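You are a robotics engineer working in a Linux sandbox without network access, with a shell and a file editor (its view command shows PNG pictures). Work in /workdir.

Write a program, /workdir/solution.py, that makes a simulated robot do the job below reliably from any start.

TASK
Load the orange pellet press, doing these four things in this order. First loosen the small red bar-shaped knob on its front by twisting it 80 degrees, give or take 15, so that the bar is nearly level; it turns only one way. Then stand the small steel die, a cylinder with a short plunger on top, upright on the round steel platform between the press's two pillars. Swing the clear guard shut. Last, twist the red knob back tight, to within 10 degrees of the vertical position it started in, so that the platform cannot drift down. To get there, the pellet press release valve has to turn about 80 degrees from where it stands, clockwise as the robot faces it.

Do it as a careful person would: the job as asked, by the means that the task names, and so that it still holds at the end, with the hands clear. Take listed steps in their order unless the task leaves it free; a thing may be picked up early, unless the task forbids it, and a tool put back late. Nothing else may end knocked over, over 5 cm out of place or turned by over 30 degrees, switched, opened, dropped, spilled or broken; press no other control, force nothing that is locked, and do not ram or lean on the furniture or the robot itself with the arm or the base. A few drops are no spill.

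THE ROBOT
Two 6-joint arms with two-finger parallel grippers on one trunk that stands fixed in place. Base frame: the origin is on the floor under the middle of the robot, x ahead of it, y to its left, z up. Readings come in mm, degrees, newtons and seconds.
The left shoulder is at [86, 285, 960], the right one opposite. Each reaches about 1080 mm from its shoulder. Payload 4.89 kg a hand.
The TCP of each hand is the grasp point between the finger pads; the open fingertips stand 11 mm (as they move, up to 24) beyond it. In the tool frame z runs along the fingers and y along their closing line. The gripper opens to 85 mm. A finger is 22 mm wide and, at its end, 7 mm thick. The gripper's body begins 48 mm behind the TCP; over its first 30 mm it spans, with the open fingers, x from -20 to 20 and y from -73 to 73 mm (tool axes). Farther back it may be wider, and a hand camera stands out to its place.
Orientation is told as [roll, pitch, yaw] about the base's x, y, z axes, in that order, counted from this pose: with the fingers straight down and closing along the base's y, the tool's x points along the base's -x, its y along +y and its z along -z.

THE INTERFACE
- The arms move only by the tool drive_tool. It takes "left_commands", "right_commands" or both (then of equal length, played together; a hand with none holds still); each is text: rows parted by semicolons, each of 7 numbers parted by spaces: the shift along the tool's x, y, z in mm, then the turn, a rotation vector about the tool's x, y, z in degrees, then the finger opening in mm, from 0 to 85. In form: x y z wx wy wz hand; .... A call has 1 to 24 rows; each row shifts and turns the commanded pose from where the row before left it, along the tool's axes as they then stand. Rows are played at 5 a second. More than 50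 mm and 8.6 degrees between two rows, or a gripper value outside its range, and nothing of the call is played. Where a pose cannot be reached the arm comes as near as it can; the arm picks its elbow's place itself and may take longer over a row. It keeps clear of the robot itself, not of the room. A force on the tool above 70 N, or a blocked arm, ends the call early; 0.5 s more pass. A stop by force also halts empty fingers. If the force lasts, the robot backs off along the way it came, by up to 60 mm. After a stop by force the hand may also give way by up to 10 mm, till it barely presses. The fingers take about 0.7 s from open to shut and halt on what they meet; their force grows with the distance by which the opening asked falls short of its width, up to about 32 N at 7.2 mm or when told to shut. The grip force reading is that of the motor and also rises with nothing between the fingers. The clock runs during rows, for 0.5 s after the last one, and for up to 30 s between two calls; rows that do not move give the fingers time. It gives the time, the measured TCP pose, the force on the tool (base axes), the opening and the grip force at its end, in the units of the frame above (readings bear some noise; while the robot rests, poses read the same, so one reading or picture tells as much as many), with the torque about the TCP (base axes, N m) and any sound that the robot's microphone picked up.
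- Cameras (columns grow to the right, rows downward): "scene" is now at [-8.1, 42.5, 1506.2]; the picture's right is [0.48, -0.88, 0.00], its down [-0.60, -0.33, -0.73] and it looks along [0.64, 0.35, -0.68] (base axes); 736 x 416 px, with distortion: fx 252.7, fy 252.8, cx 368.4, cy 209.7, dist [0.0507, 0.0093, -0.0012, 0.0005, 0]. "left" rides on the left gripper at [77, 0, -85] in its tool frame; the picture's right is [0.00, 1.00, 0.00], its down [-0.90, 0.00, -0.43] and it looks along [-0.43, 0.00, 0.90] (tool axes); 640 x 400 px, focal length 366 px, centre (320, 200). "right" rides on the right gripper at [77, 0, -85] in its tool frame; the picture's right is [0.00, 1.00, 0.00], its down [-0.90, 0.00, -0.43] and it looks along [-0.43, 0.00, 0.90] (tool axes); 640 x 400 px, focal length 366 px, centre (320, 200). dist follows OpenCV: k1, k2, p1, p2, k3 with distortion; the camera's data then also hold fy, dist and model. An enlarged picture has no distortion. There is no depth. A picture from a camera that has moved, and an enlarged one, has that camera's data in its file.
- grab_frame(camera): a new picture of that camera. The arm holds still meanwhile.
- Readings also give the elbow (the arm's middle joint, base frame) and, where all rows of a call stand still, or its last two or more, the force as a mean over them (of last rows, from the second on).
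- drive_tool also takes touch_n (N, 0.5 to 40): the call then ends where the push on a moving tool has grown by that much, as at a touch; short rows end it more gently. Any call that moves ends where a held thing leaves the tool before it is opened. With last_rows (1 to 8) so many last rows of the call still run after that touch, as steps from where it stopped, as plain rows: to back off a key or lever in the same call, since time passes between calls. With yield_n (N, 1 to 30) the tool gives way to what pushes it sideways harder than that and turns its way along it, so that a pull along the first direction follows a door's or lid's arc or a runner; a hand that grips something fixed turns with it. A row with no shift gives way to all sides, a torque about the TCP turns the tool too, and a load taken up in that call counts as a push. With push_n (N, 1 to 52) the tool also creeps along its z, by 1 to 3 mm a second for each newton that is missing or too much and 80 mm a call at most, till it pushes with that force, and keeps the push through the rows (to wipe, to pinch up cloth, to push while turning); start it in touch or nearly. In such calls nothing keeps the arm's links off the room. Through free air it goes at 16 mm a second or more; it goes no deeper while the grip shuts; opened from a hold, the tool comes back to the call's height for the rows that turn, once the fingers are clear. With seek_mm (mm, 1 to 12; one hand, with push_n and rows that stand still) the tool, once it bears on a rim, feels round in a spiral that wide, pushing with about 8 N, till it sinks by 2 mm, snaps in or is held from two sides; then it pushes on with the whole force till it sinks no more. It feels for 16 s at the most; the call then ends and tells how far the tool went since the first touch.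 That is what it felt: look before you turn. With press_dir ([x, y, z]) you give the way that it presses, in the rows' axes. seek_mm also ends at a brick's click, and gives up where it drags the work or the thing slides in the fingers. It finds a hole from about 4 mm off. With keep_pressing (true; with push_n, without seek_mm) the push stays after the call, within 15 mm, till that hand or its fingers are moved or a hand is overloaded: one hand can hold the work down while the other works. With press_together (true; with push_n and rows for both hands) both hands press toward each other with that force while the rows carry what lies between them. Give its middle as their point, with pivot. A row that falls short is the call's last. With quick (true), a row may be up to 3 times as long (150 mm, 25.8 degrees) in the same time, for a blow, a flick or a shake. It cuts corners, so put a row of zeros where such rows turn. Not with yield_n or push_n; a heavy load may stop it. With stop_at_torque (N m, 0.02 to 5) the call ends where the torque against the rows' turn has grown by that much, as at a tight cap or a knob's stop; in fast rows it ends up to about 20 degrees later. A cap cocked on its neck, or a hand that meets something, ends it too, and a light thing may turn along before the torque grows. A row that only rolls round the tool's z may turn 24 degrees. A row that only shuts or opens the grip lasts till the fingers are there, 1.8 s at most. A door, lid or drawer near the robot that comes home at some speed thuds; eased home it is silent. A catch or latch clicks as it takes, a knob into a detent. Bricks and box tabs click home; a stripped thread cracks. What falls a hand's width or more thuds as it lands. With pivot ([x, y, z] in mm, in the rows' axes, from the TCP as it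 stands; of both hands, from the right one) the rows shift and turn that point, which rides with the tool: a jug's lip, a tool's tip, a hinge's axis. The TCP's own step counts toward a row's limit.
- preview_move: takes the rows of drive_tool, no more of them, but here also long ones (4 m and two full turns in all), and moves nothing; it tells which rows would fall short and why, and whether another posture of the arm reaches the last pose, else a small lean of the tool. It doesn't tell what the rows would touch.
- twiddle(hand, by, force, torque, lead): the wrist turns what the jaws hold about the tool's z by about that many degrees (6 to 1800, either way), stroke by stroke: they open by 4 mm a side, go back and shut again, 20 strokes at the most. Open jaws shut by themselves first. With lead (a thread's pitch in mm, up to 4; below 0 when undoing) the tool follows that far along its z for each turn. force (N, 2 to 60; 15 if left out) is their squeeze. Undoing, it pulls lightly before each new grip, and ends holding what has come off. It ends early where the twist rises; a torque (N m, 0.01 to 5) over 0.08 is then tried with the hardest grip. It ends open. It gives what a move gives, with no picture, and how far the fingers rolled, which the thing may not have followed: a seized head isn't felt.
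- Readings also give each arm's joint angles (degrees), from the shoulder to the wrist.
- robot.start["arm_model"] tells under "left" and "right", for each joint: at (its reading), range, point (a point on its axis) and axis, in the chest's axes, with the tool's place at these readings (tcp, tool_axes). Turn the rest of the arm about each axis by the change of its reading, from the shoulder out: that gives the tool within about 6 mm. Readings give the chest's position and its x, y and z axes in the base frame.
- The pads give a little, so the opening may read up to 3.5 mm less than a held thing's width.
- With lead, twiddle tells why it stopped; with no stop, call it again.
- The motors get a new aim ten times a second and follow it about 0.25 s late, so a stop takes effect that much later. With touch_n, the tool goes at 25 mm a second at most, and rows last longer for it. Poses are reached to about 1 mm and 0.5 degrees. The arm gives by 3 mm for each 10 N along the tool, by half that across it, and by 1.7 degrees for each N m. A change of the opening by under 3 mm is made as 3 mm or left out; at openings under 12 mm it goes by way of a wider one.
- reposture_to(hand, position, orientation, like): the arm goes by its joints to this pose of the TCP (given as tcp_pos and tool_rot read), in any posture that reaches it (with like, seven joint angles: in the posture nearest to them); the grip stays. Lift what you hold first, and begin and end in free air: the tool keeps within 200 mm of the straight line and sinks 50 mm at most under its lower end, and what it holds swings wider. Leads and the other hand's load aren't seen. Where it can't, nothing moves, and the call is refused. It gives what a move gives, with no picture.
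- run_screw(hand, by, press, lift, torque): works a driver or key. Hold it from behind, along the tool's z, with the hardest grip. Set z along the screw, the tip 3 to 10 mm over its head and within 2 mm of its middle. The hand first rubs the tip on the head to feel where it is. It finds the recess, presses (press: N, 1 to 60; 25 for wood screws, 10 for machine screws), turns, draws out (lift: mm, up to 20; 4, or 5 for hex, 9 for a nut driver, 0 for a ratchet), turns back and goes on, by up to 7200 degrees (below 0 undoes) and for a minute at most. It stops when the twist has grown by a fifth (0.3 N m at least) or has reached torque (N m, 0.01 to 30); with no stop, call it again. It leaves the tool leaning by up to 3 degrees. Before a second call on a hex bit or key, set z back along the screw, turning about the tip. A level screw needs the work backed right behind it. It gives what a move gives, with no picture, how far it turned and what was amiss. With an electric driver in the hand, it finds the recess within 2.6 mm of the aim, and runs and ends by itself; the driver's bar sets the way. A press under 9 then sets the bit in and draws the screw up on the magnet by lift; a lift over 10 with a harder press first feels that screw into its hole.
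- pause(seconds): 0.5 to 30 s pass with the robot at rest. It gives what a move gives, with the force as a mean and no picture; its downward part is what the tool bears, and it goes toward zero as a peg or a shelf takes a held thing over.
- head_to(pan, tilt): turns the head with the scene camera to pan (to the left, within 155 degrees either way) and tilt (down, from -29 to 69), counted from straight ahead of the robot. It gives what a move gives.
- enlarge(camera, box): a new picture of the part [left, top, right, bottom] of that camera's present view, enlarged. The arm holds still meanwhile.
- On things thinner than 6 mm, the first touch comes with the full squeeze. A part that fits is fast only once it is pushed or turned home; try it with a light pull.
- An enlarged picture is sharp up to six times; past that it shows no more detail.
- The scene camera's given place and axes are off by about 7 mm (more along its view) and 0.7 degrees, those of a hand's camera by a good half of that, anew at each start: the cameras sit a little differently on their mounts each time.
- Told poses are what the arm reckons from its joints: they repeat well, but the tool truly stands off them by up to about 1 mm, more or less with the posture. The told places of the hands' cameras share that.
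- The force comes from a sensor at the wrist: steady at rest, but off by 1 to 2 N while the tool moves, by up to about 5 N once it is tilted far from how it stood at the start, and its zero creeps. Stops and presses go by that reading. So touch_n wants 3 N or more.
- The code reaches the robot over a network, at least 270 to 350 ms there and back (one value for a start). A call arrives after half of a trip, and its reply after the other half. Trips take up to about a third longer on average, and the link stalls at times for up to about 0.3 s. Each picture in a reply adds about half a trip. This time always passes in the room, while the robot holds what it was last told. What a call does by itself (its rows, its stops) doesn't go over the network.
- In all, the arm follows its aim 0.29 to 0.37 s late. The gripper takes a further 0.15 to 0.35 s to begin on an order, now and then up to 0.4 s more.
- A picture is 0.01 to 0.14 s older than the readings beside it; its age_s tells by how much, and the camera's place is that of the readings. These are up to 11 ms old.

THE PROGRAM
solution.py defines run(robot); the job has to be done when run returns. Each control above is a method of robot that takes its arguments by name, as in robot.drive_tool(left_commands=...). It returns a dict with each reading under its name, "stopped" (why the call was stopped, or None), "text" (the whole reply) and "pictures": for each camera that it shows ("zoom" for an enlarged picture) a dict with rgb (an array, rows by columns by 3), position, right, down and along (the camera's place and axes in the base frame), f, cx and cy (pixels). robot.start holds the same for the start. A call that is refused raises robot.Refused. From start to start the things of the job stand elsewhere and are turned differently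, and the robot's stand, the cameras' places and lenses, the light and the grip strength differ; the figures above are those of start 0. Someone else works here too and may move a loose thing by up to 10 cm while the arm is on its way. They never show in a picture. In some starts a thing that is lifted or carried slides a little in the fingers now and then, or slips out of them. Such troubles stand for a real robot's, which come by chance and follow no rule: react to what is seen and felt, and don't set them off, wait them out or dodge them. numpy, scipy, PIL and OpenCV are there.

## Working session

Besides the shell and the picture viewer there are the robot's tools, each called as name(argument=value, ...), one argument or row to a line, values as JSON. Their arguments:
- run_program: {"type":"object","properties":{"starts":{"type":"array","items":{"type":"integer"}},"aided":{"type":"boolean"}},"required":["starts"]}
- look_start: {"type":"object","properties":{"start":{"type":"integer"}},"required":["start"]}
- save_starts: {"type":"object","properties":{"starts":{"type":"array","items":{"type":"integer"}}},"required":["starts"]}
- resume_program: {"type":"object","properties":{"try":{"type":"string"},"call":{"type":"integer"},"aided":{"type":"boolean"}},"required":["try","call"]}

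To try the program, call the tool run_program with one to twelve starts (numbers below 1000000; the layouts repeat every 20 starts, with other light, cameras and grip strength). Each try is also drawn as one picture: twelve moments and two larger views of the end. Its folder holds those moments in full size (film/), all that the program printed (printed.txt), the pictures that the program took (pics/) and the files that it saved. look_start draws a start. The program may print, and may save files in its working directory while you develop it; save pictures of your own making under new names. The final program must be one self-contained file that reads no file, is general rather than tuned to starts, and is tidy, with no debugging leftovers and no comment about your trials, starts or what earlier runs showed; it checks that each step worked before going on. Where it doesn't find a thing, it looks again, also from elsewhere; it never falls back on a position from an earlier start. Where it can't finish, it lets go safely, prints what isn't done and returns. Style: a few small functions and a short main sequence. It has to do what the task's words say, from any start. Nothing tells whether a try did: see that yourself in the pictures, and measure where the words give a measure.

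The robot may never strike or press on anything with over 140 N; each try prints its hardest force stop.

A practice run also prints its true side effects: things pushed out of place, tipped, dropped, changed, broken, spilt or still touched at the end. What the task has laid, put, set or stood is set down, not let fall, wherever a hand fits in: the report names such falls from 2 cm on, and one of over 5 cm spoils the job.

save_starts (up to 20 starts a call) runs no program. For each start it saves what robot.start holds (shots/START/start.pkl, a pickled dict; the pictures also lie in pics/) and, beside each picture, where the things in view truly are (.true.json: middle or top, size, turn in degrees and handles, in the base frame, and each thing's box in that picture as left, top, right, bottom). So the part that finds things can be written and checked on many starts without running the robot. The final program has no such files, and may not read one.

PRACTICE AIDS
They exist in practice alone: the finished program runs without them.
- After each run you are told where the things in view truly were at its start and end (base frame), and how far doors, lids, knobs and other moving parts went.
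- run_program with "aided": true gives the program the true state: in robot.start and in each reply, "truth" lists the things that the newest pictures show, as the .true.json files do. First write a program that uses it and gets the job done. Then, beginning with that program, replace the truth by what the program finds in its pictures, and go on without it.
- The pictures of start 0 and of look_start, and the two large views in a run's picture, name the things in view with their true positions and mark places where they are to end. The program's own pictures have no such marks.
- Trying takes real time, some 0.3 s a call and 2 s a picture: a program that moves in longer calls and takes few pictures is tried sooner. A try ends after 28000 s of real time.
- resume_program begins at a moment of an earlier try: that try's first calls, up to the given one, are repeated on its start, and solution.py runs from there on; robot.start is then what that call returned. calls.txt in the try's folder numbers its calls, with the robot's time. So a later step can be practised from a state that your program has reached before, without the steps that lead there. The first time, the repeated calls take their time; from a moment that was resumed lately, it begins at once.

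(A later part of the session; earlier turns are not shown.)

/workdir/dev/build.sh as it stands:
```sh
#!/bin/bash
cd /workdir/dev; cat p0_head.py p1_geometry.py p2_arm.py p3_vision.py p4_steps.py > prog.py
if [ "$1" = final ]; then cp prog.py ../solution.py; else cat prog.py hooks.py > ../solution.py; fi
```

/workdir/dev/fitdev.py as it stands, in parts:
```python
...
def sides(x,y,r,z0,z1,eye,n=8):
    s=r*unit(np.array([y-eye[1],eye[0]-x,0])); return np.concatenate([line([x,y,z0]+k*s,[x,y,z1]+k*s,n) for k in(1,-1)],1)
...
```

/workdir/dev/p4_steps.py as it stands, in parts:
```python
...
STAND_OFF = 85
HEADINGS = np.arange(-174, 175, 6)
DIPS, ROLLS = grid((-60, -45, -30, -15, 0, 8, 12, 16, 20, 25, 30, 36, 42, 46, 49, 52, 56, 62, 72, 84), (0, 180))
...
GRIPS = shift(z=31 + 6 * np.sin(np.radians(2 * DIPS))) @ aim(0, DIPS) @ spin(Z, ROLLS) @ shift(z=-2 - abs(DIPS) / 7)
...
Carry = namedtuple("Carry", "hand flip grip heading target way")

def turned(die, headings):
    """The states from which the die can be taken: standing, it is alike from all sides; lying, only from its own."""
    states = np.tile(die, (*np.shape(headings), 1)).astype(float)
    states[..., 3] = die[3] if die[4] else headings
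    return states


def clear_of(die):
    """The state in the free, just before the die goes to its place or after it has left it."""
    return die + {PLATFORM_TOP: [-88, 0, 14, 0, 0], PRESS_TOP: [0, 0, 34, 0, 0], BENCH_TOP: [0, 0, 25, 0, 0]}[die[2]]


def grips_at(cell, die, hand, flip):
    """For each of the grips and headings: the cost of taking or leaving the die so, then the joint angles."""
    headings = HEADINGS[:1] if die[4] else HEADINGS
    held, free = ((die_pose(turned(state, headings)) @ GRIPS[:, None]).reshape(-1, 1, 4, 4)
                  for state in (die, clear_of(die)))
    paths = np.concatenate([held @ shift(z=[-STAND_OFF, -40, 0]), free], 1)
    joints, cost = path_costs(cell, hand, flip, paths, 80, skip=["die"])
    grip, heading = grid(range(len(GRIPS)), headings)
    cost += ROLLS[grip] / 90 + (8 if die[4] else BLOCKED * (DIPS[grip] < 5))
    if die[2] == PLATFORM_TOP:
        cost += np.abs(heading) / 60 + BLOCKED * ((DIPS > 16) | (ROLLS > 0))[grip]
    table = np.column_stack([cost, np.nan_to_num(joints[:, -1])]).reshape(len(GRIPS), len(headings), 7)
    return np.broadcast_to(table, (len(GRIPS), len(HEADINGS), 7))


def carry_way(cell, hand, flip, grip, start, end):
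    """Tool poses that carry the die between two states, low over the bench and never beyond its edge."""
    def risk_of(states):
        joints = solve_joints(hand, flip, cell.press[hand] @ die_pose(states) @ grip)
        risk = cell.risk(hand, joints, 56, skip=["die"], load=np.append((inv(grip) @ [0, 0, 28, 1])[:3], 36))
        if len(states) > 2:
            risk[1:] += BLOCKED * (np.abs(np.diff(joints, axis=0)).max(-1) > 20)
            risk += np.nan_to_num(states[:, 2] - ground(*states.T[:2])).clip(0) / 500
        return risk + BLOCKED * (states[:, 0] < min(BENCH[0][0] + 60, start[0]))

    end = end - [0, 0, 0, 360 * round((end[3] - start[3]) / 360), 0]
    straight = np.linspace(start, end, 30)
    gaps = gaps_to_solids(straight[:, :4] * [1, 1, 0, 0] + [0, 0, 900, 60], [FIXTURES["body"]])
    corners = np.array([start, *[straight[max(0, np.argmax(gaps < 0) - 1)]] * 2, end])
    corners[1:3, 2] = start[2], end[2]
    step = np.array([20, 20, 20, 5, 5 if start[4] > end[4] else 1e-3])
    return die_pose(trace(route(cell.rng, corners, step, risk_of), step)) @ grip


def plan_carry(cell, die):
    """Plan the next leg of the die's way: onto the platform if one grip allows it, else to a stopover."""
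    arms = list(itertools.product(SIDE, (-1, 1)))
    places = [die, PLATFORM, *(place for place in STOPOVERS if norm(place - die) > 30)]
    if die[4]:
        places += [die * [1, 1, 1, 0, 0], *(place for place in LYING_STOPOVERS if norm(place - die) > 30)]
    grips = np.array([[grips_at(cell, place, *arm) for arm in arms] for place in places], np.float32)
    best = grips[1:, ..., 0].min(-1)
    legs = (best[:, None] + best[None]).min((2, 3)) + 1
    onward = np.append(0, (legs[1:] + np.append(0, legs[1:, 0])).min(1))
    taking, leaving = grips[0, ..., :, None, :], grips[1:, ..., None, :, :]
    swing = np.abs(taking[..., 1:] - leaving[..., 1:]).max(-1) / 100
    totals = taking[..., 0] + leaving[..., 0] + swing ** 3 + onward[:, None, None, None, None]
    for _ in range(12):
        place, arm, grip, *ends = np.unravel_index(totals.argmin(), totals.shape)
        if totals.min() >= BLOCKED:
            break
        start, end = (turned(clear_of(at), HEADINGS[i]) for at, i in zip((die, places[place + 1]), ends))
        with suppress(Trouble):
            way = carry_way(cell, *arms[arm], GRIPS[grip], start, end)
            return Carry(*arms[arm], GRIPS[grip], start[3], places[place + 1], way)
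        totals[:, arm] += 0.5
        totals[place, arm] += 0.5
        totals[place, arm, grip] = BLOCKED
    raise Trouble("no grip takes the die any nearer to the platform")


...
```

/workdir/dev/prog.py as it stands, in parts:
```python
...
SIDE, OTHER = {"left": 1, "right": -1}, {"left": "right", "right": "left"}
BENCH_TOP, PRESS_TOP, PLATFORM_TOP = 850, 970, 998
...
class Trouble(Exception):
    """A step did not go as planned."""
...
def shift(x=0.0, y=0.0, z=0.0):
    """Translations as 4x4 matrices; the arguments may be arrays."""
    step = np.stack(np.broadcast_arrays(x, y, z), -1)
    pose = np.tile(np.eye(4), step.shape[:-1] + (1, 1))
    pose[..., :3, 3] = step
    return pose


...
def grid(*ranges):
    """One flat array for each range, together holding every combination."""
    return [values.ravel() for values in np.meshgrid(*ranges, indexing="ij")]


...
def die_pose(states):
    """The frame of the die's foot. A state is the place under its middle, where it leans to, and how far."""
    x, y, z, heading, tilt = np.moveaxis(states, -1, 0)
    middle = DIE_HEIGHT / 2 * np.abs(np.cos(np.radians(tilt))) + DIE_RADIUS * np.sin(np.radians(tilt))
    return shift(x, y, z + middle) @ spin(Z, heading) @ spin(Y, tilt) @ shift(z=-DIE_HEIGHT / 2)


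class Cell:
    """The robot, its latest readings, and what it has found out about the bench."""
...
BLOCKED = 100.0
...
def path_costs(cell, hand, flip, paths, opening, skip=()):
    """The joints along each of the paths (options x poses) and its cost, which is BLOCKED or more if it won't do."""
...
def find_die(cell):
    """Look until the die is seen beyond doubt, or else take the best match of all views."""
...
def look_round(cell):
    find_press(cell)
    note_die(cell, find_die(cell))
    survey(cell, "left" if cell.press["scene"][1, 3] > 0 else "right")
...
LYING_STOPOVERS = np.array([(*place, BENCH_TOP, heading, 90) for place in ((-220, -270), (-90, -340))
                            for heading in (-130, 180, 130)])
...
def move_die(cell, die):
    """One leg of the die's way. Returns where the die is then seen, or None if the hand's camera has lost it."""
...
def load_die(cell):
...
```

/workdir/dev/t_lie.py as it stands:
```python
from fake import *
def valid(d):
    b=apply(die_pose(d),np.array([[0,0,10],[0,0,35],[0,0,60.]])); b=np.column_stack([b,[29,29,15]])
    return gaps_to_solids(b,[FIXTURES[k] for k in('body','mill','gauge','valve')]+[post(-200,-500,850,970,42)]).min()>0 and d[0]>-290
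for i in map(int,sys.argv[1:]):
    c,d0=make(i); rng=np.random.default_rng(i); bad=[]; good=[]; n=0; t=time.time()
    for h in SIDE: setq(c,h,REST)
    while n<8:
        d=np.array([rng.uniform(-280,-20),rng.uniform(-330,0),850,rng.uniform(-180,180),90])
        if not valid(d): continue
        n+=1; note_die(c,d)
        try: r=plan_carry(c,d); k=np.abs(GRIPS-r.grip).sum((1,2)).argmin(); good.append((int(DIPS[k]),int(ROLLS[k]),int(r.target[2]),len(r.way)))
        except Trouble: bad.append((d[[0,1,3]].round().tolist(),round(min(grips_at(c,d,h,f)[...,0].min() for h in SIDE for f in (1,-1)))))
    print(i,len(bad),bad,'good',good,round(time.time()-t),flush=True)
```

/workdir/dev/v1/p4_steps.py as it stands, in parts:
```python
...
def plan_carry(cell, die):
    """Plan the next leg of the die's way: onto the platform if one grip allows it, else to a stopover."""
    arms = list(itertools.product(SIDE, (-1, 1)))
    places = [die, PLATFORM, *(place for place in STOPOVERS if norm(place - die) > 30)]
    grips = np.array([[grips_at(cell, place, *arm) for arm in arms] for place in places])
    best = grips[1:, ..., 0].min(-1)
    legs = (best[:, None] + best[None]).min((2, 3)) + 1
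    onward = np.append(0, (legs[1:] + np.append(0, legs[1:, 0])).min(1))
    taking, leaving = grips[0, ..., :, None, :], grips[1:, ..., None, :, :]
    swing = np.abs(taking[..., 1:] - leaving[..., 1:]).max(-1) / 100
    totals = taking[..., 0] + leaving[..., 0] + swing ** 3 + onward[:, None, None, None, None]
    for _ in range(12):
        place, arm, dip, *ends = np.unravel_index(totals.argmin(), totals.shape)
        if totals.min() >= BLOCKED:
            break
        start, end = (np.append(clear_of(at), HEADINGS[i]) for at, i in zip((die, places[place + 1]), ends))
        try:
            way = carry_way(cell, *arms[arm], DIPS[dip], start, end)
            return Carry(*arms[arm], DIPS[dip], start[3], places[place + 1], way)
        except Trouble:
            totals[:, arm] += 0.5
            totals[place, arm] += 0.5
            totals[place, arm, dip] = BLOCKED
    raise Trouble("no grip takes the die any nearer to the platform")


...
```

```bash
cd /workdir/dev; mkdir -p v2; cp p?_*.py hooks.py v2/; python - <<'E'
s=open('p4_steps.py').read()
def rep(old,new):
    global s
    assert old in s, old
    s=s.replace(old,new)
a=s.index("def turned(");b=s.index("def clear_of(")
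s=s[:a]+'''def turned(die, headings):
    return die + np.multiply.outer(headings, [0, 0, 0, 1, 0])


'''+s[b:]
a=s.index("def grips_at(");b=s.index("def carry_way(")
s=s[:a]+'''def grips_at(cell, die, hand, flip):
    """For each of the grips and headings: the cost of taking or leaving the die so, then the joint angles.

    A standing die is alike from all sides. A fallen one may be taken only a little askew: the fingers square it.
    """
    allowed = np.abs(HEADINGS) <= (24 if die[4] else 180)
    held, free = ((die_pose(turned(state, HEADINGS[allowed])) @ GRIPS[:, None]).reshape(-1, 1, 4, 4)
                  for state in (die, clear_of(die)))
    paths = np.concatenate([held @ shift(z=[-STAND_OFF, -40, 0]), free], 1)
    joints, cost = path_costs(cell, hand, flip, paths, 80, skip=["die"])
    grip, heading = grid(range(len(GRIPS)), HEADINGS[allowed])
    cost += ROLLS[grip] / 90 + (8 + np.abs(heading) if die[4] else BLOCKED * (DIPS[grip] < 5))
    if die[2] == PLATFORM_TOP:
        cost += np.abs(heading) / 60 + BLOCKED * ((DIPS > 16) | (ROLLS > 0))[grip]
    table = np.full((len(GRIPS), len(HEADINGS), 7), BLOCKED, np.float32)
    table[:, allowed] = np.column_stack([cost, np.nan_to_num(joints[:, -1])]).reshape(len(GRIPS), -1, 7)
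    return table


'''+s[b:]
rep("for arm in arms] for place in places], np.float32)","for arm in arms] for place in places])")
rep("""        start, end = (turned(clear_of(at), HEADINGS[i]) for at, i in zip((die, places[place + 1]), ends))
        with suppress(Trouble):
            way = carry_way(cell, *arms[arm], GRIPS[grip], start, end)
            return Carry(*arms[arm], GRIPS[grip], start[3], places[place + 1], way)
""","""        start, end = (turned(at, HEADINGS[i]) for at, i in zip((die, places[place + 1]), ends))
        with suppress(Trouble):
            way = carry_way(cell, *arms[arm], GRIPS[grip], clear_of(start), clear_of(end))
            return Carry(*arms[arm], GRIPS[grip], HEADINGS[ends[0]], end, way)
""")
open('p4_steps.py','w').write(s)
s=open('t_lie.py').read()
s=s.replace("d=np.array([rng.uniform(-280,-20),rng.uniform(-330,0),850,rng.uniform(-180,180),90])","d=np.array([rng.uniform(-280,-20),rng.uniform(-330,0),850,rng.uniform(-180,180),rng.choice([90,125])]) if n%2 else np.array([rng.uniform(-115,-70),rng.uniform(-170,20),970,rng.uniform(-180,180),rng.choice([90,125])])")
s=s.replace("good.append((int(DIPS[k]),int(ROLLS[k]),int(r.target[2]),len(r.way)))","good.append(int(r.heading))").replace("d[[0,1,3]].round().tolist()","d.round().astype(int).tolist()").replace("('body','mill','gauge','valve')]","('mill','gauge','valve','platform')+(('body',) if d[2]<900 else ())]")
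open('t_lie.py','w').write(s)
E
./build.sh; export OMP_NUM_THREADS=1; (timeout 570 python t_lie.py 0 9 2 4 > /tmp/a.txt 2>&1 & timeout 570 python t_lie.py 13 1 6 3 > /tmp/b.txt 2>&1; wait); cat /tmp/a.txt /tmp/b.txt
```

```text
0 1 [([-187, -141, 850, -64, 125], 100)] good [0, 0, 0, 0, 0, 0, 0] 85
9 3 [([-76, -116, 970, 37, 125], 100), ([-41, -321, 850, -23, 125], 21), ([-73, -153, 970, -47, 125], 100)] good [0, -18, 0, 0, 0] 41
2 1 [([-84, -9, 970, 52, 125], 16)] good [0, 0, -24, 6, 0, 0, 0] 115
4 0 [] good [0, -6, 0, 0, 0, 0, -24, 12] 61
13 1 [([-78, -92, 970, 6, 125], 13)] good [24, 0, 0, 0, 0, 0, 0] 163
1 1 [([-82, -67, 970, -80, 125], 100)] good [0, -6, 0, 0, 6, 18, 0] 190
6 1 [([-91, -105, 970, -47, 125], 9)] good [0, -6, 0, 6, 0, 0, 0] 159
```

```bash
cd /workdir/dev; cat > hooks_lay.py <<'E'


# ---- practice only: lay the die down first, then recover
_plan, _grips = plan_carry, grips_at
def _run(robot):
    cell = Cell(robot); look_round(cell); die = find_die(cell)
    rng = np.random.default_rng(int(robot.start["pictures"]["scene"]["rgb"].sum()))
    arms = list(itertools.product(SIDE, (-1, 1))); taking = np.array([_grips(cell, die, *arm) for arm in arms])
    def lay(cell, die):
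        for _ in range(60):
            top = rng.random() < 0.5; tilt = rng.choice([90, 125])
            place = np.array([rng.uniform(-105, -85), rng.uniform(-160, 10), 970, rng.uniform(-180, 180), tilt]) if top else np.array([rng.uniform(-240, 0), rng.uniform(-400, -250), 850, rng.uniform(-180, 180), tilt])
            leaving = np.array([_grips(cell, place, *arm) for arm in arms])[:, :, 29:30]
            tot = taking[..., 0] + leaving[..., 0] + (np.abs(taking[..., 1:] - leaving[..., 1:]).max(-1) / 100) ** 3
            if tot.min() >= 30: continue
            arm, grip, h = np.unravel_index(tot.argmin(), tot.shape)
            with suppress(Trouble):
                way = carry_way(cell, *arms[arm], GRIPS[grip], clear_of(place), clear_of(turned(die, HEADINGS[h])))[::-1]
                print("laying at", place.round())
                return Carry(*arms[arm], GRIPS[grip], HEADINGS[h], place, way)
        raise Trouble("no laying")
    globals()["plan_carry"] = lay
    seen = move_die(cell, die); print("seen", seen)
    globals()["plan_carry"] = _plan
    skew = rng.choice([0, 12, 18, 24])
    def skewed(cell, d, hand, flip):
        t = _grips(cell, d, hand, flip)
        if d[4] and not (d[:2] == LYING_STOPOVERS[:, :2]).all(1).any(): t[:, np.abs(HEADINGS) < skew, 0] += 30
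        return t
    globals()["grips_at"] = skewed; print("skew", skew)
    cell.things.pop("die", None); load_die(cell); print("die loaded")
E
cat prog.py hooks.py hooks_lay.py > ../solution.py; python -c "import ast;ast.parse(open('../solution.py').read())"
```

```text
(no output)
```

run_program(
  starts=[303,312,315,302,318,206,208,211],
  aided=true,
)

```text
start 303: the program ran to its end; ended at 268 s after 119 calls; force stops 0; side effects: none; picture: runs/025_start303/film.png
truly, at the start (base frame, mm): pellet press release valve middle [749.0, 240.0, 910.0], turned to 0.0 degrees (shut 0.0, open 90.0); filled pellet die middle [838.0, -136.0, 872.0], turned -80.0 degrees; pellet press ram top [900.0, 300.0, 998.0], turned -90.0 degrees; pellet press guard middle [720.0, 453.0, 1040.0], turned to 110.0 degrees (shut 0.0, open 110.0)
truly, at the end (base frame, mm): pellet press release valve middle [749.0, 240.0, 910.0], turned to 0.0 degrees (shut 0.0, open 90.0); filled pellet die middle [902.0, 301.0, 1020.0], turned -52.0 degrees; pellet press ram top [900.0, 300.0, 998.0], turned -90.0 degrees; pellet press guard middle [720.0, 453.0, 1040.0], turned to 110.0 degrees (shut 0.0, open 110.0); die plunger middle [902.0, 301.0, 1055.0], slid to 0.1 (shut 0.0, open 4.0); pellet press ram middle [900.0, 300.0, 985.0], slid to -0.0 (shut 0.0, open 16.0); pellet press middle [887.0, 265.0, 1013.0], turned -90.0 degrees; pellet press pump lever middle [814.0, 130.0, 1178.0], turned to -0.0 degrees (shut 0.0, open 32.0); powder bench first top drawer middle [797.0, 296.0, 677.0], slid to 0.0 (shut 0.0, open 370.0)
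truly, parts that move: pellet press release valve turns from 0 (shut) to 90 (open) degrees: 0 at the start, 0 to 0 on the way, 0 at the end; pellet press guard turns from 0 (shut) to 110 (open) degrees: 110 at the start, 110 to 110 on the way, 110 at the end; pellet press pump lever turns from 0 (shut) to 32 (open) degrees: -0 at the start, -0 to -0 on the way, -0 at the end; pellet press gauge needle turns from 0 (shut) to 245 (open) degrees: -0 at the start, -0 to -0 on the way, -0 at the end; pellet press ram slides from 0 (shut) to 16 (open) mm: -0 at the start, -0 to -0 on the way, -0 at the end; die plunger slides from 0 (shut) to 4 (open) mm: 0 at the start, 0 to 0.1 on the way, 0.1 at the end; roller mill idler roller turns from 0 (shut) to 360 (open) degrees: -0 at the start, -0 to -0 on the way, -0 at the end; roller mill drive roller turns from 0 (shut) to 360 (open) degrees: 0 at the start, 0 to 0 on the way, 0 at the end
laying at [ -72. -253.  850. -120.   90.]
seen [ -71.3 -256.1  850.  -120.    90. ]
skew 18
die loaded

start 312: the program ran to its end; ended at 230 s after 101 calls; force stops 0; side effects: none; picture: runs/025_start312/film.png
truly, at the start (base frame, mm): pellet press release valve middle [599.0, 240.0, 910.0], turned to 0.0 degrees (shut 0.0, open 90.0); filled pellet die middle [680.0, -106.0, 872.0], turned -118.0 degrees; pellet press ram top [750.0, 300.0, 998.0], turned -90.0 degrees; pellet press guard middle [570.0, 453.0, 1040.0], turned to 110.0 degrees (shut 0.0, open 110.0); pellet press pump lever middle [664.0, 130.0, 1178.0], turned to -0.0 degrees (shut 0.0, open 32.0); pellet press gauge needle middle [592.0, 364.0, 909.0], turned to -0.0 degrees (shut 0.0, open 245.0); milling jar middle [550.0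, -200.0, 910.0], turned -90.0 degrees; pellet press ram middle [750.0, 300.0, 985.0], slid to -0.0 (shut 0.0, open 16.0)
truly, at the end (base frame, mm): pellet press release valve middle [599.0, 240.0, 910.0], turned to 0.0 degrees (shut 0.0, open 90.0); filled pellet die middle [750.0, 300.0, 1020.0], turned -132.0 degrees; pellet press ram top [750.0, 300.0, 998.0], turned -90.0 degrees; pellet press guard middle [570.0, 453.0, 1040.0], turned to 110.0 degrees (shut 0.0, open 110.0); die plunger middle [750.0, 300.0, 1055.0], slid to 0.1 (shut 0.0, open 4.0); pellet press ram middle [750.0, 300.0, 985.0], slid to -0.0 (shut 0.0, open 16.0); pellet press middle [737.0, 265.0, 1013.0], turned -90.0 degrees; pellet press pump lever middle [664.0, 130.0, 1178.0], turned to -0.0 degrees (shut 0.0, open 32.0); powder bench first top drawer middle [647.0, 296.0, 677.0], slid to 0.0 (shut 0.0, open 370.0)
truly, parts that move: pellet press release valve turns from 0 (shut) to 90 (open) degrees: 0 at the start, 0 to 0 on the way, 0 at the end; pellet press guard turns from 0 (shut) to 110 (open) degrees: 110 at the start, 110 to 110 on the way, 110 at the end; pellet press pump lever turns from 0 (shut) to 32 (open) degrees: -0 at the start, -0 to -0 on the way, -0 at the end; pellet press gauge needle turns from 0 (shut) to 245 (open) degrees: -0 at the start, -0 to -0 on the way, -0 at the end; pellet press ram slides from 0 (shut) to 16 (open) mm: -0 at the start, -0 to -0 on the way, -0 at the end; die plunger slides from 0 (shut) to 4 (open) mm: 0 at the start, 0 to 0.1 on the way, 0.1 at the end; roller mill idler roller turns from 0 (shut) to 360 (open) degrees: -0 at the start, -0 to -0 on the way, -0 at the end; roller mill drive roller turns from 0 (shut) to 360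 (open) degrees: 0 at the start, 0 to 0 on the way, 0 at the end
laying at [-102. -154.  970.  153.  125.]
Looking for the die again: the left hand was stopped: stopped in row 3 (left hand): the arm was blocked (forearm on something outside); the commanded pose is now the measured one
seen [ -63.2 -404.8  850.    -0.     0. ]
skew 24
die loaded

start 315: the program ran to its end; ended at 266 s after 118 calls; force stops 0; side effects: none; picture: runs/025_start315/film.png
truly, at the start (base frame, mm): pellet press release valve middle [749.0, 240.0, 910.0], turned to 0.0 degrees (shut 0.0, open 90.0); filled pellet die middle [839.0, -137.0, 872.0], turned -12.0 degrees; pellet press ram top [900.0, 300.0, 998.0], turned -90.0 degrees; pellet press guard middle [720.0, 453.0, 1040.0], turned to 110.0 degrees (shut 0.0, open 110.0); pellet press pump lever middle [814.0, 130.0, 1178.0], turned to -0.0 degrees (shut 0.0, open 32.0); pellet press gauge needle middle [742.0, 364.0, 909.0], turned to -0.0 degrees (shut 0.0, open 245.0)
truly, at the end (base frame, mm): pellet press release valve middle [749.0, 240.0, 910.0], turned to 0.0 degrees (shut 0.0, open 90.0); filled pellet die middle [899.0, 299.0, 1020.0], turned 43.0 degrees; pellet press ram top [900.0, 300.0, 998.0], turned -90.0 degrees; pellet press guard middle [720.0, 453.0, 1040.0], turned to 110.0 degrees (shut 0.0, open 110.0); die plunger middle [899.0, 299.0, 1055.0], slid to 0.2 (shut 0.0, open 4.0); pellet press ram middle [900.0, 300.0, 985.0], slid to -0.0 (shut 0.0, open 16.0); pellet press middle [887.0, 265.0, 1013.0], turned -90.0 degrees; pellet press pump lever middle [814.0, 130.0, 1178.0], turned to -0.0 degrees (shut 0.0, open 32.0); powder bench first top drawer middle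 [797.0, 296.0, 677.0], slid to 0.0 (shut 0.0, open 370.0)
truly, parts that move: pellet press release valve turns from 0 (shut) to 90 (open) degrees: 0 at the start, 0 to 0 on the way, 0 at the end; pellet press guard turns from 0 (shut) to 110 (open) degrees: 110 at the start, 110 to 110 on the way, 110 at the end; pellet press pump lever turns from 0 (shut) to 32 (open) degrees: -0 at the start, -0 to -0 on the way, -0 at the end; pellet press gauge needle turns from 0 (shut) to 245 (open) degrees: -0 at the start, -0 to -0 on the way, -0 at the end; pellet press ram slides from 0 (shut) to 16 (open) mm: -0 at the start, -0 to -0 on the way, -0 at the end; die plunger slides from 0 (shut) to 4 (open) mm: 0 at the start, 0 to 0.2 on the way, 0.2 at the end; roller mill idler roller turns from 0 (shut) to 360 (open) degrees: -0 at the start, -0 to -0 on the way, -0 at the end; roller mill drive roller turns from 0 (shut) to 360 (open) degrees: 0 at the start, 0 to 0 on the way, 0 at the end
laying at [ -79. -299.  850. -165.   90.]
Looking for the die again: the left hand was stopped: stopped in row 24 (left hand): the held thing left the tool; the commanded pose is now the measured one
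seen [-213.4 -160.6  850.   -83.    90. ]
skew 0
die loaded

start 302: the program ran to its end; ended at 259 s after 118 calls; force stops 0; side effects: none; picture: runs/025_start302/film.png
truly, at the start (base frame, mm): pellet press release valve middle [599.0, 140.0, 910.0], turned to 0.0 degrees (shut 0.0, open 90.0); filled pellet die middle [654.0, -278.0, 872.0], turned 43.0 degrees; pellet press ram top [750.0, 200.0, 998.0], turned -90.0 degrees; pellet press guard middle [570.0, 353.0, 1040.0], turned to 110.0 degrees (shut 0.0, open 110.0); pellet press pump lever middle [664.0, 30.0, 1178.0], turned to -0.0 degrees (shut 0.0, open 32.0); pellet press gauge needle middle [592.0, 264.0, 909.0], turned to -0.0 degrees (shut 0.0, open 245.0); pellet press ram middle [750.0, 200.0, 985.0], slid to -0.0 (shut 0.0, open 16.0); milling jar middle [550.0, -300.0, 910.0], turned -90.0 degrees; pellet press middle [737.0, 165.0, 1013.0], turned -90.0 degrees
truly, at the end (base frame, mm): pellet press release valve middle [599.0, 140.0, 910.0], turned to 0.0 degrees (shut 0.0, open 90.0); filled pellet die middle [748.0, 200.0, 1020.0], turned 166.0 degrees; pellet press ram top [750.0, 200.0, 998.0], turned -90.0 degrees; pellet press guard middle [570.0, 353.0, 1040.0], turned to 110.0 degrees (shut 0.0, open 110.0); die plunger middle [748.0, 200.0, 1055.0], slid to 0.1 (shut 0.0, open 4.0); pellet press ram middle [750.0, 200.0, 985.0], slid to -0.0 (shut 0.0, open 16.0); pellet press middle [737.0, 165.0, 1013.0], turned -90.0 degrees; pellet press pump lever middle [664.0, 30.0, 1178.0], turned to -0.0 degrees (shut 0.0, open 32.0); powder bench first top drawer middle [647.0, 196.0, 677.0], slid to 0.0 (shut 0.0, open 370.0); milling jar middle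 [550.0, -300.0, 910.0], turned -90.0 degrees
truly, parts that move: pellet press release valve turns from 0 (shut) to 90 (open) degrees: 0 at the start, 0 to 0 on the way, 0 at the end; pellet press guard turns from 0 (shut) to 110 (open) degrees: 110 at the start, 110 to 110 on the way, 110 at the end; pellet press pump lever turns from 0 (shut) to 32 (open) degrees: -0 at the start, -0 to -0 on the way, -0 at the end; pellet press gauge needle turns from 0 (shut) to 245 (open) degrees: -0 at the start, -0 to -0 on the way, -0 at the end; pellet press ram slides from 0 (shut) to 16 (open) mm: -0 at the start, -0 to -0 on the way, -0 at the end; die plunger slides from 0 (shut) to 4 (open) mm: 0 at the start, 0 to 0.1 on the way, 0.1 at the end; roller mill idler roller turns from 0 (shut) to 360 (open) degrees: -0 at the start, -0 to -0 on the way, -0 at the end; roller mill drive roller turns from 0 (shut) to 360 (open) degrees: 0 at the start, 0 to 0 on the way, 0 at the end
laying at [ -88. -148.  970.  -56.  125.]
seen [-110.9 -120.1  970.   -53.4   90. ]
skew 24
die loaded

start 318: the program ran to its end; ended at 291 s after 123 calls; force stops 0; side effects: none; picture: runs/025_start318/film.png
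truly, at the start (base frame, mm): pellet press release valve middle [799.0, 140.0, 910.0], turned to 0.0 degrees (shut 0.0, open 90.0); filled pellet die middle [980.0, -245.0, 872.0], turned -131.0 degrees; pellet press ram top [950.0, 200.0, 998.0], turned -90.0 degrees; pellet press guard middle [770.0, 353.0, 1040.0], turned to 110.0 degrees (shut 0.0, open 110.0)
truly, at the end (base frame, mm): pellet press release valve middle [799.0, 140.0, 910.0], turned to 0.0 degrees (shut 0.0, open 90.0); filled pellet die middle [950.0, 201.0, 1020.0], turned -134.0 degrees; pellet press ram top [950.0, 200.0, 998.0], turned -90.0 degrees; pellet press guard middle [770.0, 353.0, 1040.0], turned to 110.0 degrees (shut 0.0, open 110.0); die plunger middle [950.0, 201.0, 1055.0], slid to 0.1 (shut 0.0, open 4.0); pellet press ram middle [950.0, 200.0, 985.0], slid to -0.0 (shut 0.0, open 16.0); pellet press middle [937.0, 165.0, 1013.0], turned -90.0 degrees; pellet press pump lever middle [864.0, 30.0, 1178.0], turned to -0.0 degrees (shut 0.0, open 32.0); powder bench first top drawer middle [847.0, 196.0, 677.0], slid to 0.0 (shut 0.0, open 370.0)
truly, parts that move: pellet press release valve turns from 0 (shut) to 90 (open) degrees: 0 at the start, 0 to 0 on the way, 0 at the end; pellet press guard turns from 0 (shut) to 110 (open) degrees: 110 at the start, 110 to 110 on the way, 110 at the end; pellet press pump lever turns from 0 (shut) to 32 (open) degrees: -0 at the start, -0 to -0 on the way, -0 at the end; pellet press gauge needle turns from 0 (shut) to 245 (open) degrees: -0 at the start, -0 to -0 on the way, -0 at the end; pellet press ram slides from 0 (shut) to 16 (open) mm: -0 at the start, -0 to -0 on the way, -0 at the end; die plunger slides from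 0 (shut) to 4 (open) mm: 0 at the start, 0 to 0.1 on the way, 0.1 at the end; powder bench first top drawer slides from 0 (shut) to 370 (open) mm: 0 at the start, 0 to 0 on the way, 0 at the end; roller mill idler roller turns from 0 (shut) to 360 (open) degrees: -0 at the start, -0 to -0 on the way, -0 at the end
laying at [ -89. -128.  970.  166.   90.]
seen [ -86.8 -126.7  970.   168.6   90. ]
skew 0
die loaded

start 206: the program ran to its end; ended at 357 s after 150 calls; force stops 0; side effects: none; picture: runs/025_start206/film.png
truly, at the start (base frame, mm): pellet press release valve middle [849.0, 190.0, 910.0], turned to 0.0 degrees (shut 0.0, open 90.0); filled pellet die middle [948.0, -91.0, 872.0], turned 54.0 degrees; pellet press ram top [1000.0, 250.0, 998.0], turned -90.0 degrees; pellet press guard middle [820.0, 403.0, 1040.0], turned to 110.0 degrees (shut 0.0, open 110.0)
truly, at the end (base frame, mm): pellet press release valve middle [849.0, 190.0, 910.0], turned to 0.0 degrees (shut 0.0, open 90.0); filled pellet die middle [999.0, 250.0, 1020.0], turned 71.0 degrees; pellet press ram top [1000.0, 250.0, 998.0], turned -90.0 degrees; pellet press guard middle [820.0, 403.0, 1040.0], turned to 110.0 degrees (shut 0.0, open 110.0); die plunger middle [999.0, 250.0, 1055.0], slid to 0.2 (shut 0.0, open 4.0); pellet press ram middle [1000.0, 250.0, 985.0], slid to -0.0 (shut 0.0, open 16.0); pellet press middle [987.0, 215.0, 1013.0], turned -90.0 degrees; pellet press pump lever middle [914.0, 80.0, 1178.0], turned to -0.0 degrees (shut 0.0, open 32.0); powder bench first top drawer middle [897.0, 246.0, 677.0], slid to 0.0 (shut 0.0, open 370.0)
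truly, parts that move: pellet press release valve turns from 0 (shut) to 90 (open) degrees: 0 at the start, 0 to 0 on the way, 0 at the end; pellet press guard turns from 0 (shut) to 110 (open) degrees: 110 at the start, 110 to 110 on the way, 110 at the end; pellet press pump lever turns from 0 (shut) to 32 (open) degrees: -0 at the start, -0 to -0 on the way, -0 at the end; pellet press gauge needle turns from 0 (shut) to 245 (open) degrees: -0 at the start, -0 to -0 on the way, -0 at the end; pellet press ram slides from 0 (shut) to 16 (open) mm: -0 at the start, -0 to -0 on the way, -0 at the end; die plunger slides from 0 (shut) to 4 (open) mm: 0 at the start, 0 to 0.2 on the way, 0.2 at the end; roller mill idler roller turns from 0 (shut) to 360 (open) degrees: -0 at the start, -0 to -0 on the way, -0 at the end; roller mill drive roller turns from 0 (shut) to 360 (open) degrees: 0 at the start, 0 to 0 on the way, 0 at the end
laying at [-237. -275.  850.  146.   90.]
seen [-239.2 -273.8  850.   148.6   90. ]
skew 24
Trying the die again: the left arm did not get where it should: it took another posture
die loaded

start 208: the program ran to its end; ended at 263 s after 129 calls; force stops 0; side effects: none; picture: runs/025_start208/film.png
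truly, at the start (base frame, mm): pellet press release valve middle [799.0, 140.0, 910.0], turned to 0.0 degrees (shut 0.0, open 90.0); filled pellet die middle [841.0, -175.0, 872.0], turned -36.0 degrees; pellet press ram top [950.0, 200.0, 998.0], turned -90.0 degrees; pellet press guard middle [770.0, 353.0, 1040.0], turned to 110.0 degrees (shut 0.0, open 110.0); pellet press pump lever middle [864.0, 30.0, 1178.0], turned to -0.0 degrees (shut 0.0, open 32.0)
truly, at the end (base frame, mm): pellet press release valve middle [799.0, 140.0, 910.0], turned to 0.0 degrees (shut 0.0, open 90.0); filled pellet die middle [950.0, 201.0, 1020.0], turned -28.0 degrees; pellet press ram top [950.0, 200.0, 998.0], turned -90.0 degrees; pellet press guard middle [770.0, 353.0, 1040.0], turned to 110.0 degrees (shut 0.0, open 110.0); die plunger middle [950.0, 201.0, 1055.0], slid to 0.4 (shut 0.0, open 4.0); pellet press ram middle [950.0, 200.0, 985.0], slid to -0.0 (shut 0.0, open 16.0); pellet press middle [937.0, 165.0, 1013.0], turned -90.0 degrees; pellet press pump lever middle [864.0, 30.0, 1178.0], turned to -0.0 degrees (shut 0.0, open 32.0); powder bench first top drawer middle [847.0, 196.0, 677.0], slid to 0.0 (shut 0.0, open 370.0)
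truly, parts that move: pellet press release valve turns from 0 (shut) to 90 (open) degrees: 0 at the start, 0 to 0 on the way, 0 at the end; pellet press guard turns from 0 (shut) to 110 (open) degrees: 110 at the start, 110 to 110 on the way, 110 at the end; pellet press pump lever turns from 0 (shut) to 32 (open) degrees: -0 at the start, -0 to -0 on the way, -0 at the end; pellet press gauge needle turns from 0 (shut) to 245 (open) degrees: -0 at the start, -0 to -0 on the way, -0 at the end; pellet press ram slides from 0 (shut) to 16 (open) mm: -0 at the start, -0 to -0 on the way, -0 at the end; die plunger slides from 0 (shut) to 4 (open) mm: 0 at the start, 0 to 0.4 on the way, 0.4 at the end; roller mill idler roller turns from 0 (shut) to 360 (open) degrees: -0 at the start, -0 to -0 on the way, -0 at the end; roller mill drive roller turns from 0 (shut) to 360 (open) degrees: 0 at the start, 0 to 0 on the way, 0 at the end
laying at [-102.  -78.  970. -109.   90.]
Looking for the die again: the fingers shut to 0.0 mm, not on the die
seen [-142.3 -327.9  850.     0.     0. ]
skew 12
Looking for the die again: the left hand was stopped: stopped in row 6 (left hand): the held thing left the tool; the commanded pose is now the measured one
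Looking for the die again: the left hand was stopped: stopped in row 8 (left hand): the held thing left the tool; the commanded pose is now the measured one
die loaded

start 211: the program ran to its end; ended at 271 s after 121 calls; force stops 0; side effects: none; picture: runs/025_start211/film.png
truly, at the start (base frame, mm): pellet press release valve middle [749.0, 140.0, 910.0], turned to 0.0 degrees (shut 0.0, open 90.0); filled pellet die middle [925.0, -141.0, 872.0], turned 155.0 degrees; pellet press ram top [900.0, 200.0, 998.0], turned -90.0 degrees; pellet press guard middle [720.0, 353.0, 1040.0], turned to 110.0 degrees (shut 0.0, open 110.0); pellet press pump lever middle [814.0, 30.0, 1178.0], turned to -0.0 degrees (shut 0.0, open 32.0)
truly, at the end (base frame, mm): pellet press release valve middle [749.0, 140.0, 910.0], turned to 0.0 degrees (shut 0.0, open 90.0); filled pellet die middle [899.0, 201.0, 1020.0], turned 49.0 degrees; pellet press ram top [900.0, 200.0, 998.0], turned -90.0 degrees; pellet press guard middle [720.0, 353.0, 1040.0], turned to 110.0 degrees (shut 0.0, open 110.0); die plunger middle [899.0, 201.0, 1055.0], slid to 0.1 (shut 0.0, open 4.0); pellet press ram middle [900.0, 200.0, 985.0], slid to -0.0 (shut 0.0, open 16.0); pellet press middle [887.0, 165.0, 1013.0], turned -90.0 degrees; pellet press pump lever middle [814.0, 30.0, 1178.0], turned to -0.0 degrees (shut 0.0, open 32.0); powder bench first top drawer middle [797.0, 196.0, 677.0], slid to 0.0 (shut 0.0, open 370.0)
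truly, parts that move: pellet press release valve turns from 0 (shut) to 90 (open) degrees: 0 at the start, 0 to 0 on the way, 0 at the end; pellet press guard turns from 0 (shut) to 110 (open) degrees: 110 at the start, 110 to 110 on the way, 110 at the end; pellet press pump lever turns from 0 (shut) to 32 (open) degrees: -0 at the start, -0 to -0 on the way, -0 at the end; pellet press gauge needle turns from 0 (shut) to 245 (open) degrees: -0 at the start, -0 to -0 on the way, -0 at the end; pellet press ram slides from 0 (shut) to 16 (open) mm: -0 at the start, -0 to -0 on the way, -0 at the end; die plunger slides from 0 (shut) to 4 (open) mm: 0 at the start, 0 to 0.1 on the way, 0.1 at the end; roller mill drive roller turns from 0 (shut) to 360 (open) degrees: 0 at the start, 0 to 0 on the way, 0 at the end; roller mill idler roller turns from 0 (shut) to 360 (open) degrees: -0 at the start, -0 to -0 on the way, -0 at the end
laying at [-96. -31. 970. 157. 125.]
seen [-73.7 -46.9 970.  157.3  90. ]
skew 24
die loaded
```

```bash
cd /workdir/runs; for d in 025*; do echo "$d $(grep "plan_carry\|x3 .* w [4-7][0-9]\.[0-9] [1-9][0-9]" $d/log.txt | sed "s/.*plan_carry (array(\[\([^]]*\)\]), '\(.\).*', \(-\?1\), (\([^)]*\)), \(-\?[0-9]*\),.*/[\1|\2\3 \4 h\5]/; s/.* w /w/" | tr -s ' ' | tr '\n' ' ')"; done; grep -B12 -A6 "blocked" 025_start312/log.txt | cut -c1-170; echo; grep -B6 -A3 "err [0-9][0-9]" 025_start206/log.txt | cut -c1-200
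```

```text
025_start206 w56.0 23.9  w56.0 23.5  [-243. , -276.6, 850. , 147. , 90. |r1 36, 0 h-24] w59.2 22.9  [ -79.4, -37.1, 970. , -131.9, 90. |l1 52, 0 h-24] w59.5 22.5  w54.1 24.1  [ -61.7, -147.7, 970. , 0. , 0. |l-1 16, 0 h-6] [ -63. , -150.7, 970. , -0. , 0. |l-1 16, 0 h0] w54.7 23.5  
025_start208 [-142.3, -327.6, 850. , -0. , 0. |l-1 36, 0 h-30] w55.5 25.7  [-141.9, -324.3, 850. , 0. , 0. |l-1 36, 0 h-24] w54.9 25.5  [-165.7, -307. , 850. , 0. , 0. |l-1 42, 0 h-24] w53.9 25.7  w53.9 25.3  [-89. , -45.3, 970. , 0. , 0. |l-1 16, 0 h6] w55.5 25.6  
025_start211 w54.8 36.5  [-82.8, -74.1, 970. , 145.4, 90. |l1 30, 0 h-24] w58.9 35.6  [-85.5, -45.7, 970. , 0. , 0. |l-1 16, 0 h0] w54.8 36.1  
025_start302 w56.0 39.7  [-103.3, -126.3, 970. , -56.1, 90. |r1 56, 0 h-24] w57.2 39.2  w54.0 39.8  [-61.2, -39.7, 970. , 0. , 0. |l-1 16, 0 h12] w54.0 39.5  
025_start303 w56.0 34.3  w56.0 35.0 ['hardest press of base, trunk or arm so far: 59 N'] [ -72.7, -259.1, 850. , -119.7, 90. |r1 36, 0 h18] w56.8 33.6 ['hardest press of base, trunk or arm so far: 59 N'] w54.0 34.8 ['hardest press of base, trunk or arm so far: 59 N'] [ -83. , -101.4, 970. , 0. , 0. |l-1 16, 0 h-6] w55.2 34.5 ['hardest press of base, trunk or arm so far: 59 N'] 
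025_start312 w55.1 42.3 stopped in row 2 (left hand): the arm was blocked (forearm on something out ['the left forearm leant on something, up to 74 N', 'hardest press of base, trunk or arm so far: 73 N', 'stops so far: 1'] [ -65. , -402.1, 850. , 0. , 0. |l-1 52, 0 h-6] w54.4 42.5 ['hardest press of base, trunk or arm so far: 79 N', 'stops so far: 2'] w54.4 41.9 ['hardest press of base, trunk or arm so far: 79 N', 'stops so far: 2'] [ -87.7, -100. , 970. , -0. , 0. |l-1 16, 0 h0] w54.4 42.2 ['hardest press of base, trunk or arm so far: 79 N', 'stops so far: 2'] 
025_start315 w55.6 28.5  [-211.9, -162.4, 850. , -82.2, 90. |r1 42, 0 h0] w54.0 28.6  w54.0 28.3  [ -88.8, -100.6, 970. , 0. , 0. |l-1 16, 0 h0] w54.8 28.6  
025_start318 w54.3 20.6  w54.0 20.1  [ -92.5, -125.9, 970. , -15.1, 90. |r1 -30, 180 h0] [ -93.9, -127.3, 970. , 166.2, 90. |r1 30, 0 h0] w54.0 20.8  w54.0 20.5  [-87.7, -46.3, 970. , -0. , 0. |l-1 16, 0 h0] w54.7 20.6  
85.1 l rep [  40.4    2.2   81.4  146.5 -109.8  141.2] err 0.2 
86.7 l rep [ 49.6  16.4  88.  170.2 -92.7 120.4] err 0.2 
88.2 l rep [ 58.8  30.6  94.7 193.9 -75.4  99.2] err 0.1 
90.2 l rep [ 45.5  30.5  95.5 182.1 -30.2 113.2] err 0.3 
92.2 l rep [ 32.1  30.   97.  170.5  15.6 127.2] err 0.4 
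94.2 l rep [ 18.6  29.7  97.9 157.8  60.7 140.2] err 0.5 
94.2 pic#7 left {'valve': 0.0, 'die': (array([ -72.2, -406.5,  850. ]), 0), 'guard': 110.0}
  > search_die (array([ -70.1, -406.9,  850. ,    0. ,    0. ]), 0.8) cpu 0.3
96.3 l x2  [ -87.3 -368.9  934.5] F [-0.4  0.1 -0.6] T [-0.03, -0.04, 0.03] w 80.2 0.1  
99.4 l x11 {'touch_n': 6} [ -73.5 -399.8  898.9] F [-0.7  0.3  0. ] T [0.0, -0.03, 0.04] w 80.2 0.0  ['the left forearm leant on something, up to 43 N', 'hardest press of
99.4 pic#8 left {'valve': 0.0, 'die': (array([ -72.2, -406.5,  850. ]), 0), 'guard': 110.0}
  > search_die (array([ -70.7, -406.1,  850. ,    0. ,    0. ]), 0.58) cpu 0.2
101.7 l x3  [ -72.  -399.2  899.6] F [-0.9 -0.1 -3.3] T [0.1, -0.03, 0.07] w 55.1 42.3 stopped in row 2 (left hand): the arm was blocked (forearm on something out ['the l
103.0 l x24  [ -71.7 -399.4  899.1] F [-1.6  1.2  0.3] T [0.06, -0.02, 0.06] w 55.1 42.2 stopped in row 3 (left hand): the arm was blocked (forearm on something out ['the
104.7 l x24 {'touch_n': 4} [ -69.2 -399.2  901.3] F [ -0.5   0.1 -10. ] T [0.02, -0.01, 0.03] w 55.1 42.2 stopped in row 4 (left hand): the force on the tool changed by a
107.0 l x3  [ -68.7 -399.6  902.5] F [ 0.2  0.4 -0.4] T [-0.04, 0.05, -0.05] w 79.9 0.0  ['the left forearm leant on something, up to 54 N', 'hardest press of base, trunk
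108.9 l x5  [ -93.  -348.7  963.6] F [ 0.  -0.5 -0.5] T [0.05, 0.01, 0.01] w 79.6 0.1  ['the left forearm leant on something, up to 20 N', 'hardest press of base, trunk o
108.9 pic#9 left {'valve': 0.0, 'die': (array([ -65.2, -404.5,  850. ]), 0), 'guard': 110.0}
  > search_die (array([ -63.2, -404.8,  850. ,   -0. ,    0. ]), 0.82) cpu 0.3
  > route (94, 0.46) cpu 0.1

  > route (76, 0.4) cpu 0.0
289.0 l rep [ -5.3  31.   46.5  63.9  50.8 107. ] err 0.6 
291.3 l rep [-7.5 24.6 34.6 12.2 44.9 90.6] err 0.2 
293.1 l rep [ 1.6 28.4 56.1 -9.  38.3 99.5] err 0.3 
294.9 l rep [  6.2  30.3  66.7 -19.5  35.  104.4] err 0.2 
296.4 l rep [ 10.7  32.   77.7 -30.1  31.7 108.7] err 0.2 
301.1 l rep [ 19.7  14.5 131.  140.  -25.1 -61.4] err 191.2 
  > route (40, 0.02) cpu 0.0
302.9 l rep [ 14.7   7.9 125.  111.7 -35.8 -51.2] err 0.1 
304.7 l rep [  9.8   1.4 119.1  83.8 -46.7 -40.6] err 0.5 
```

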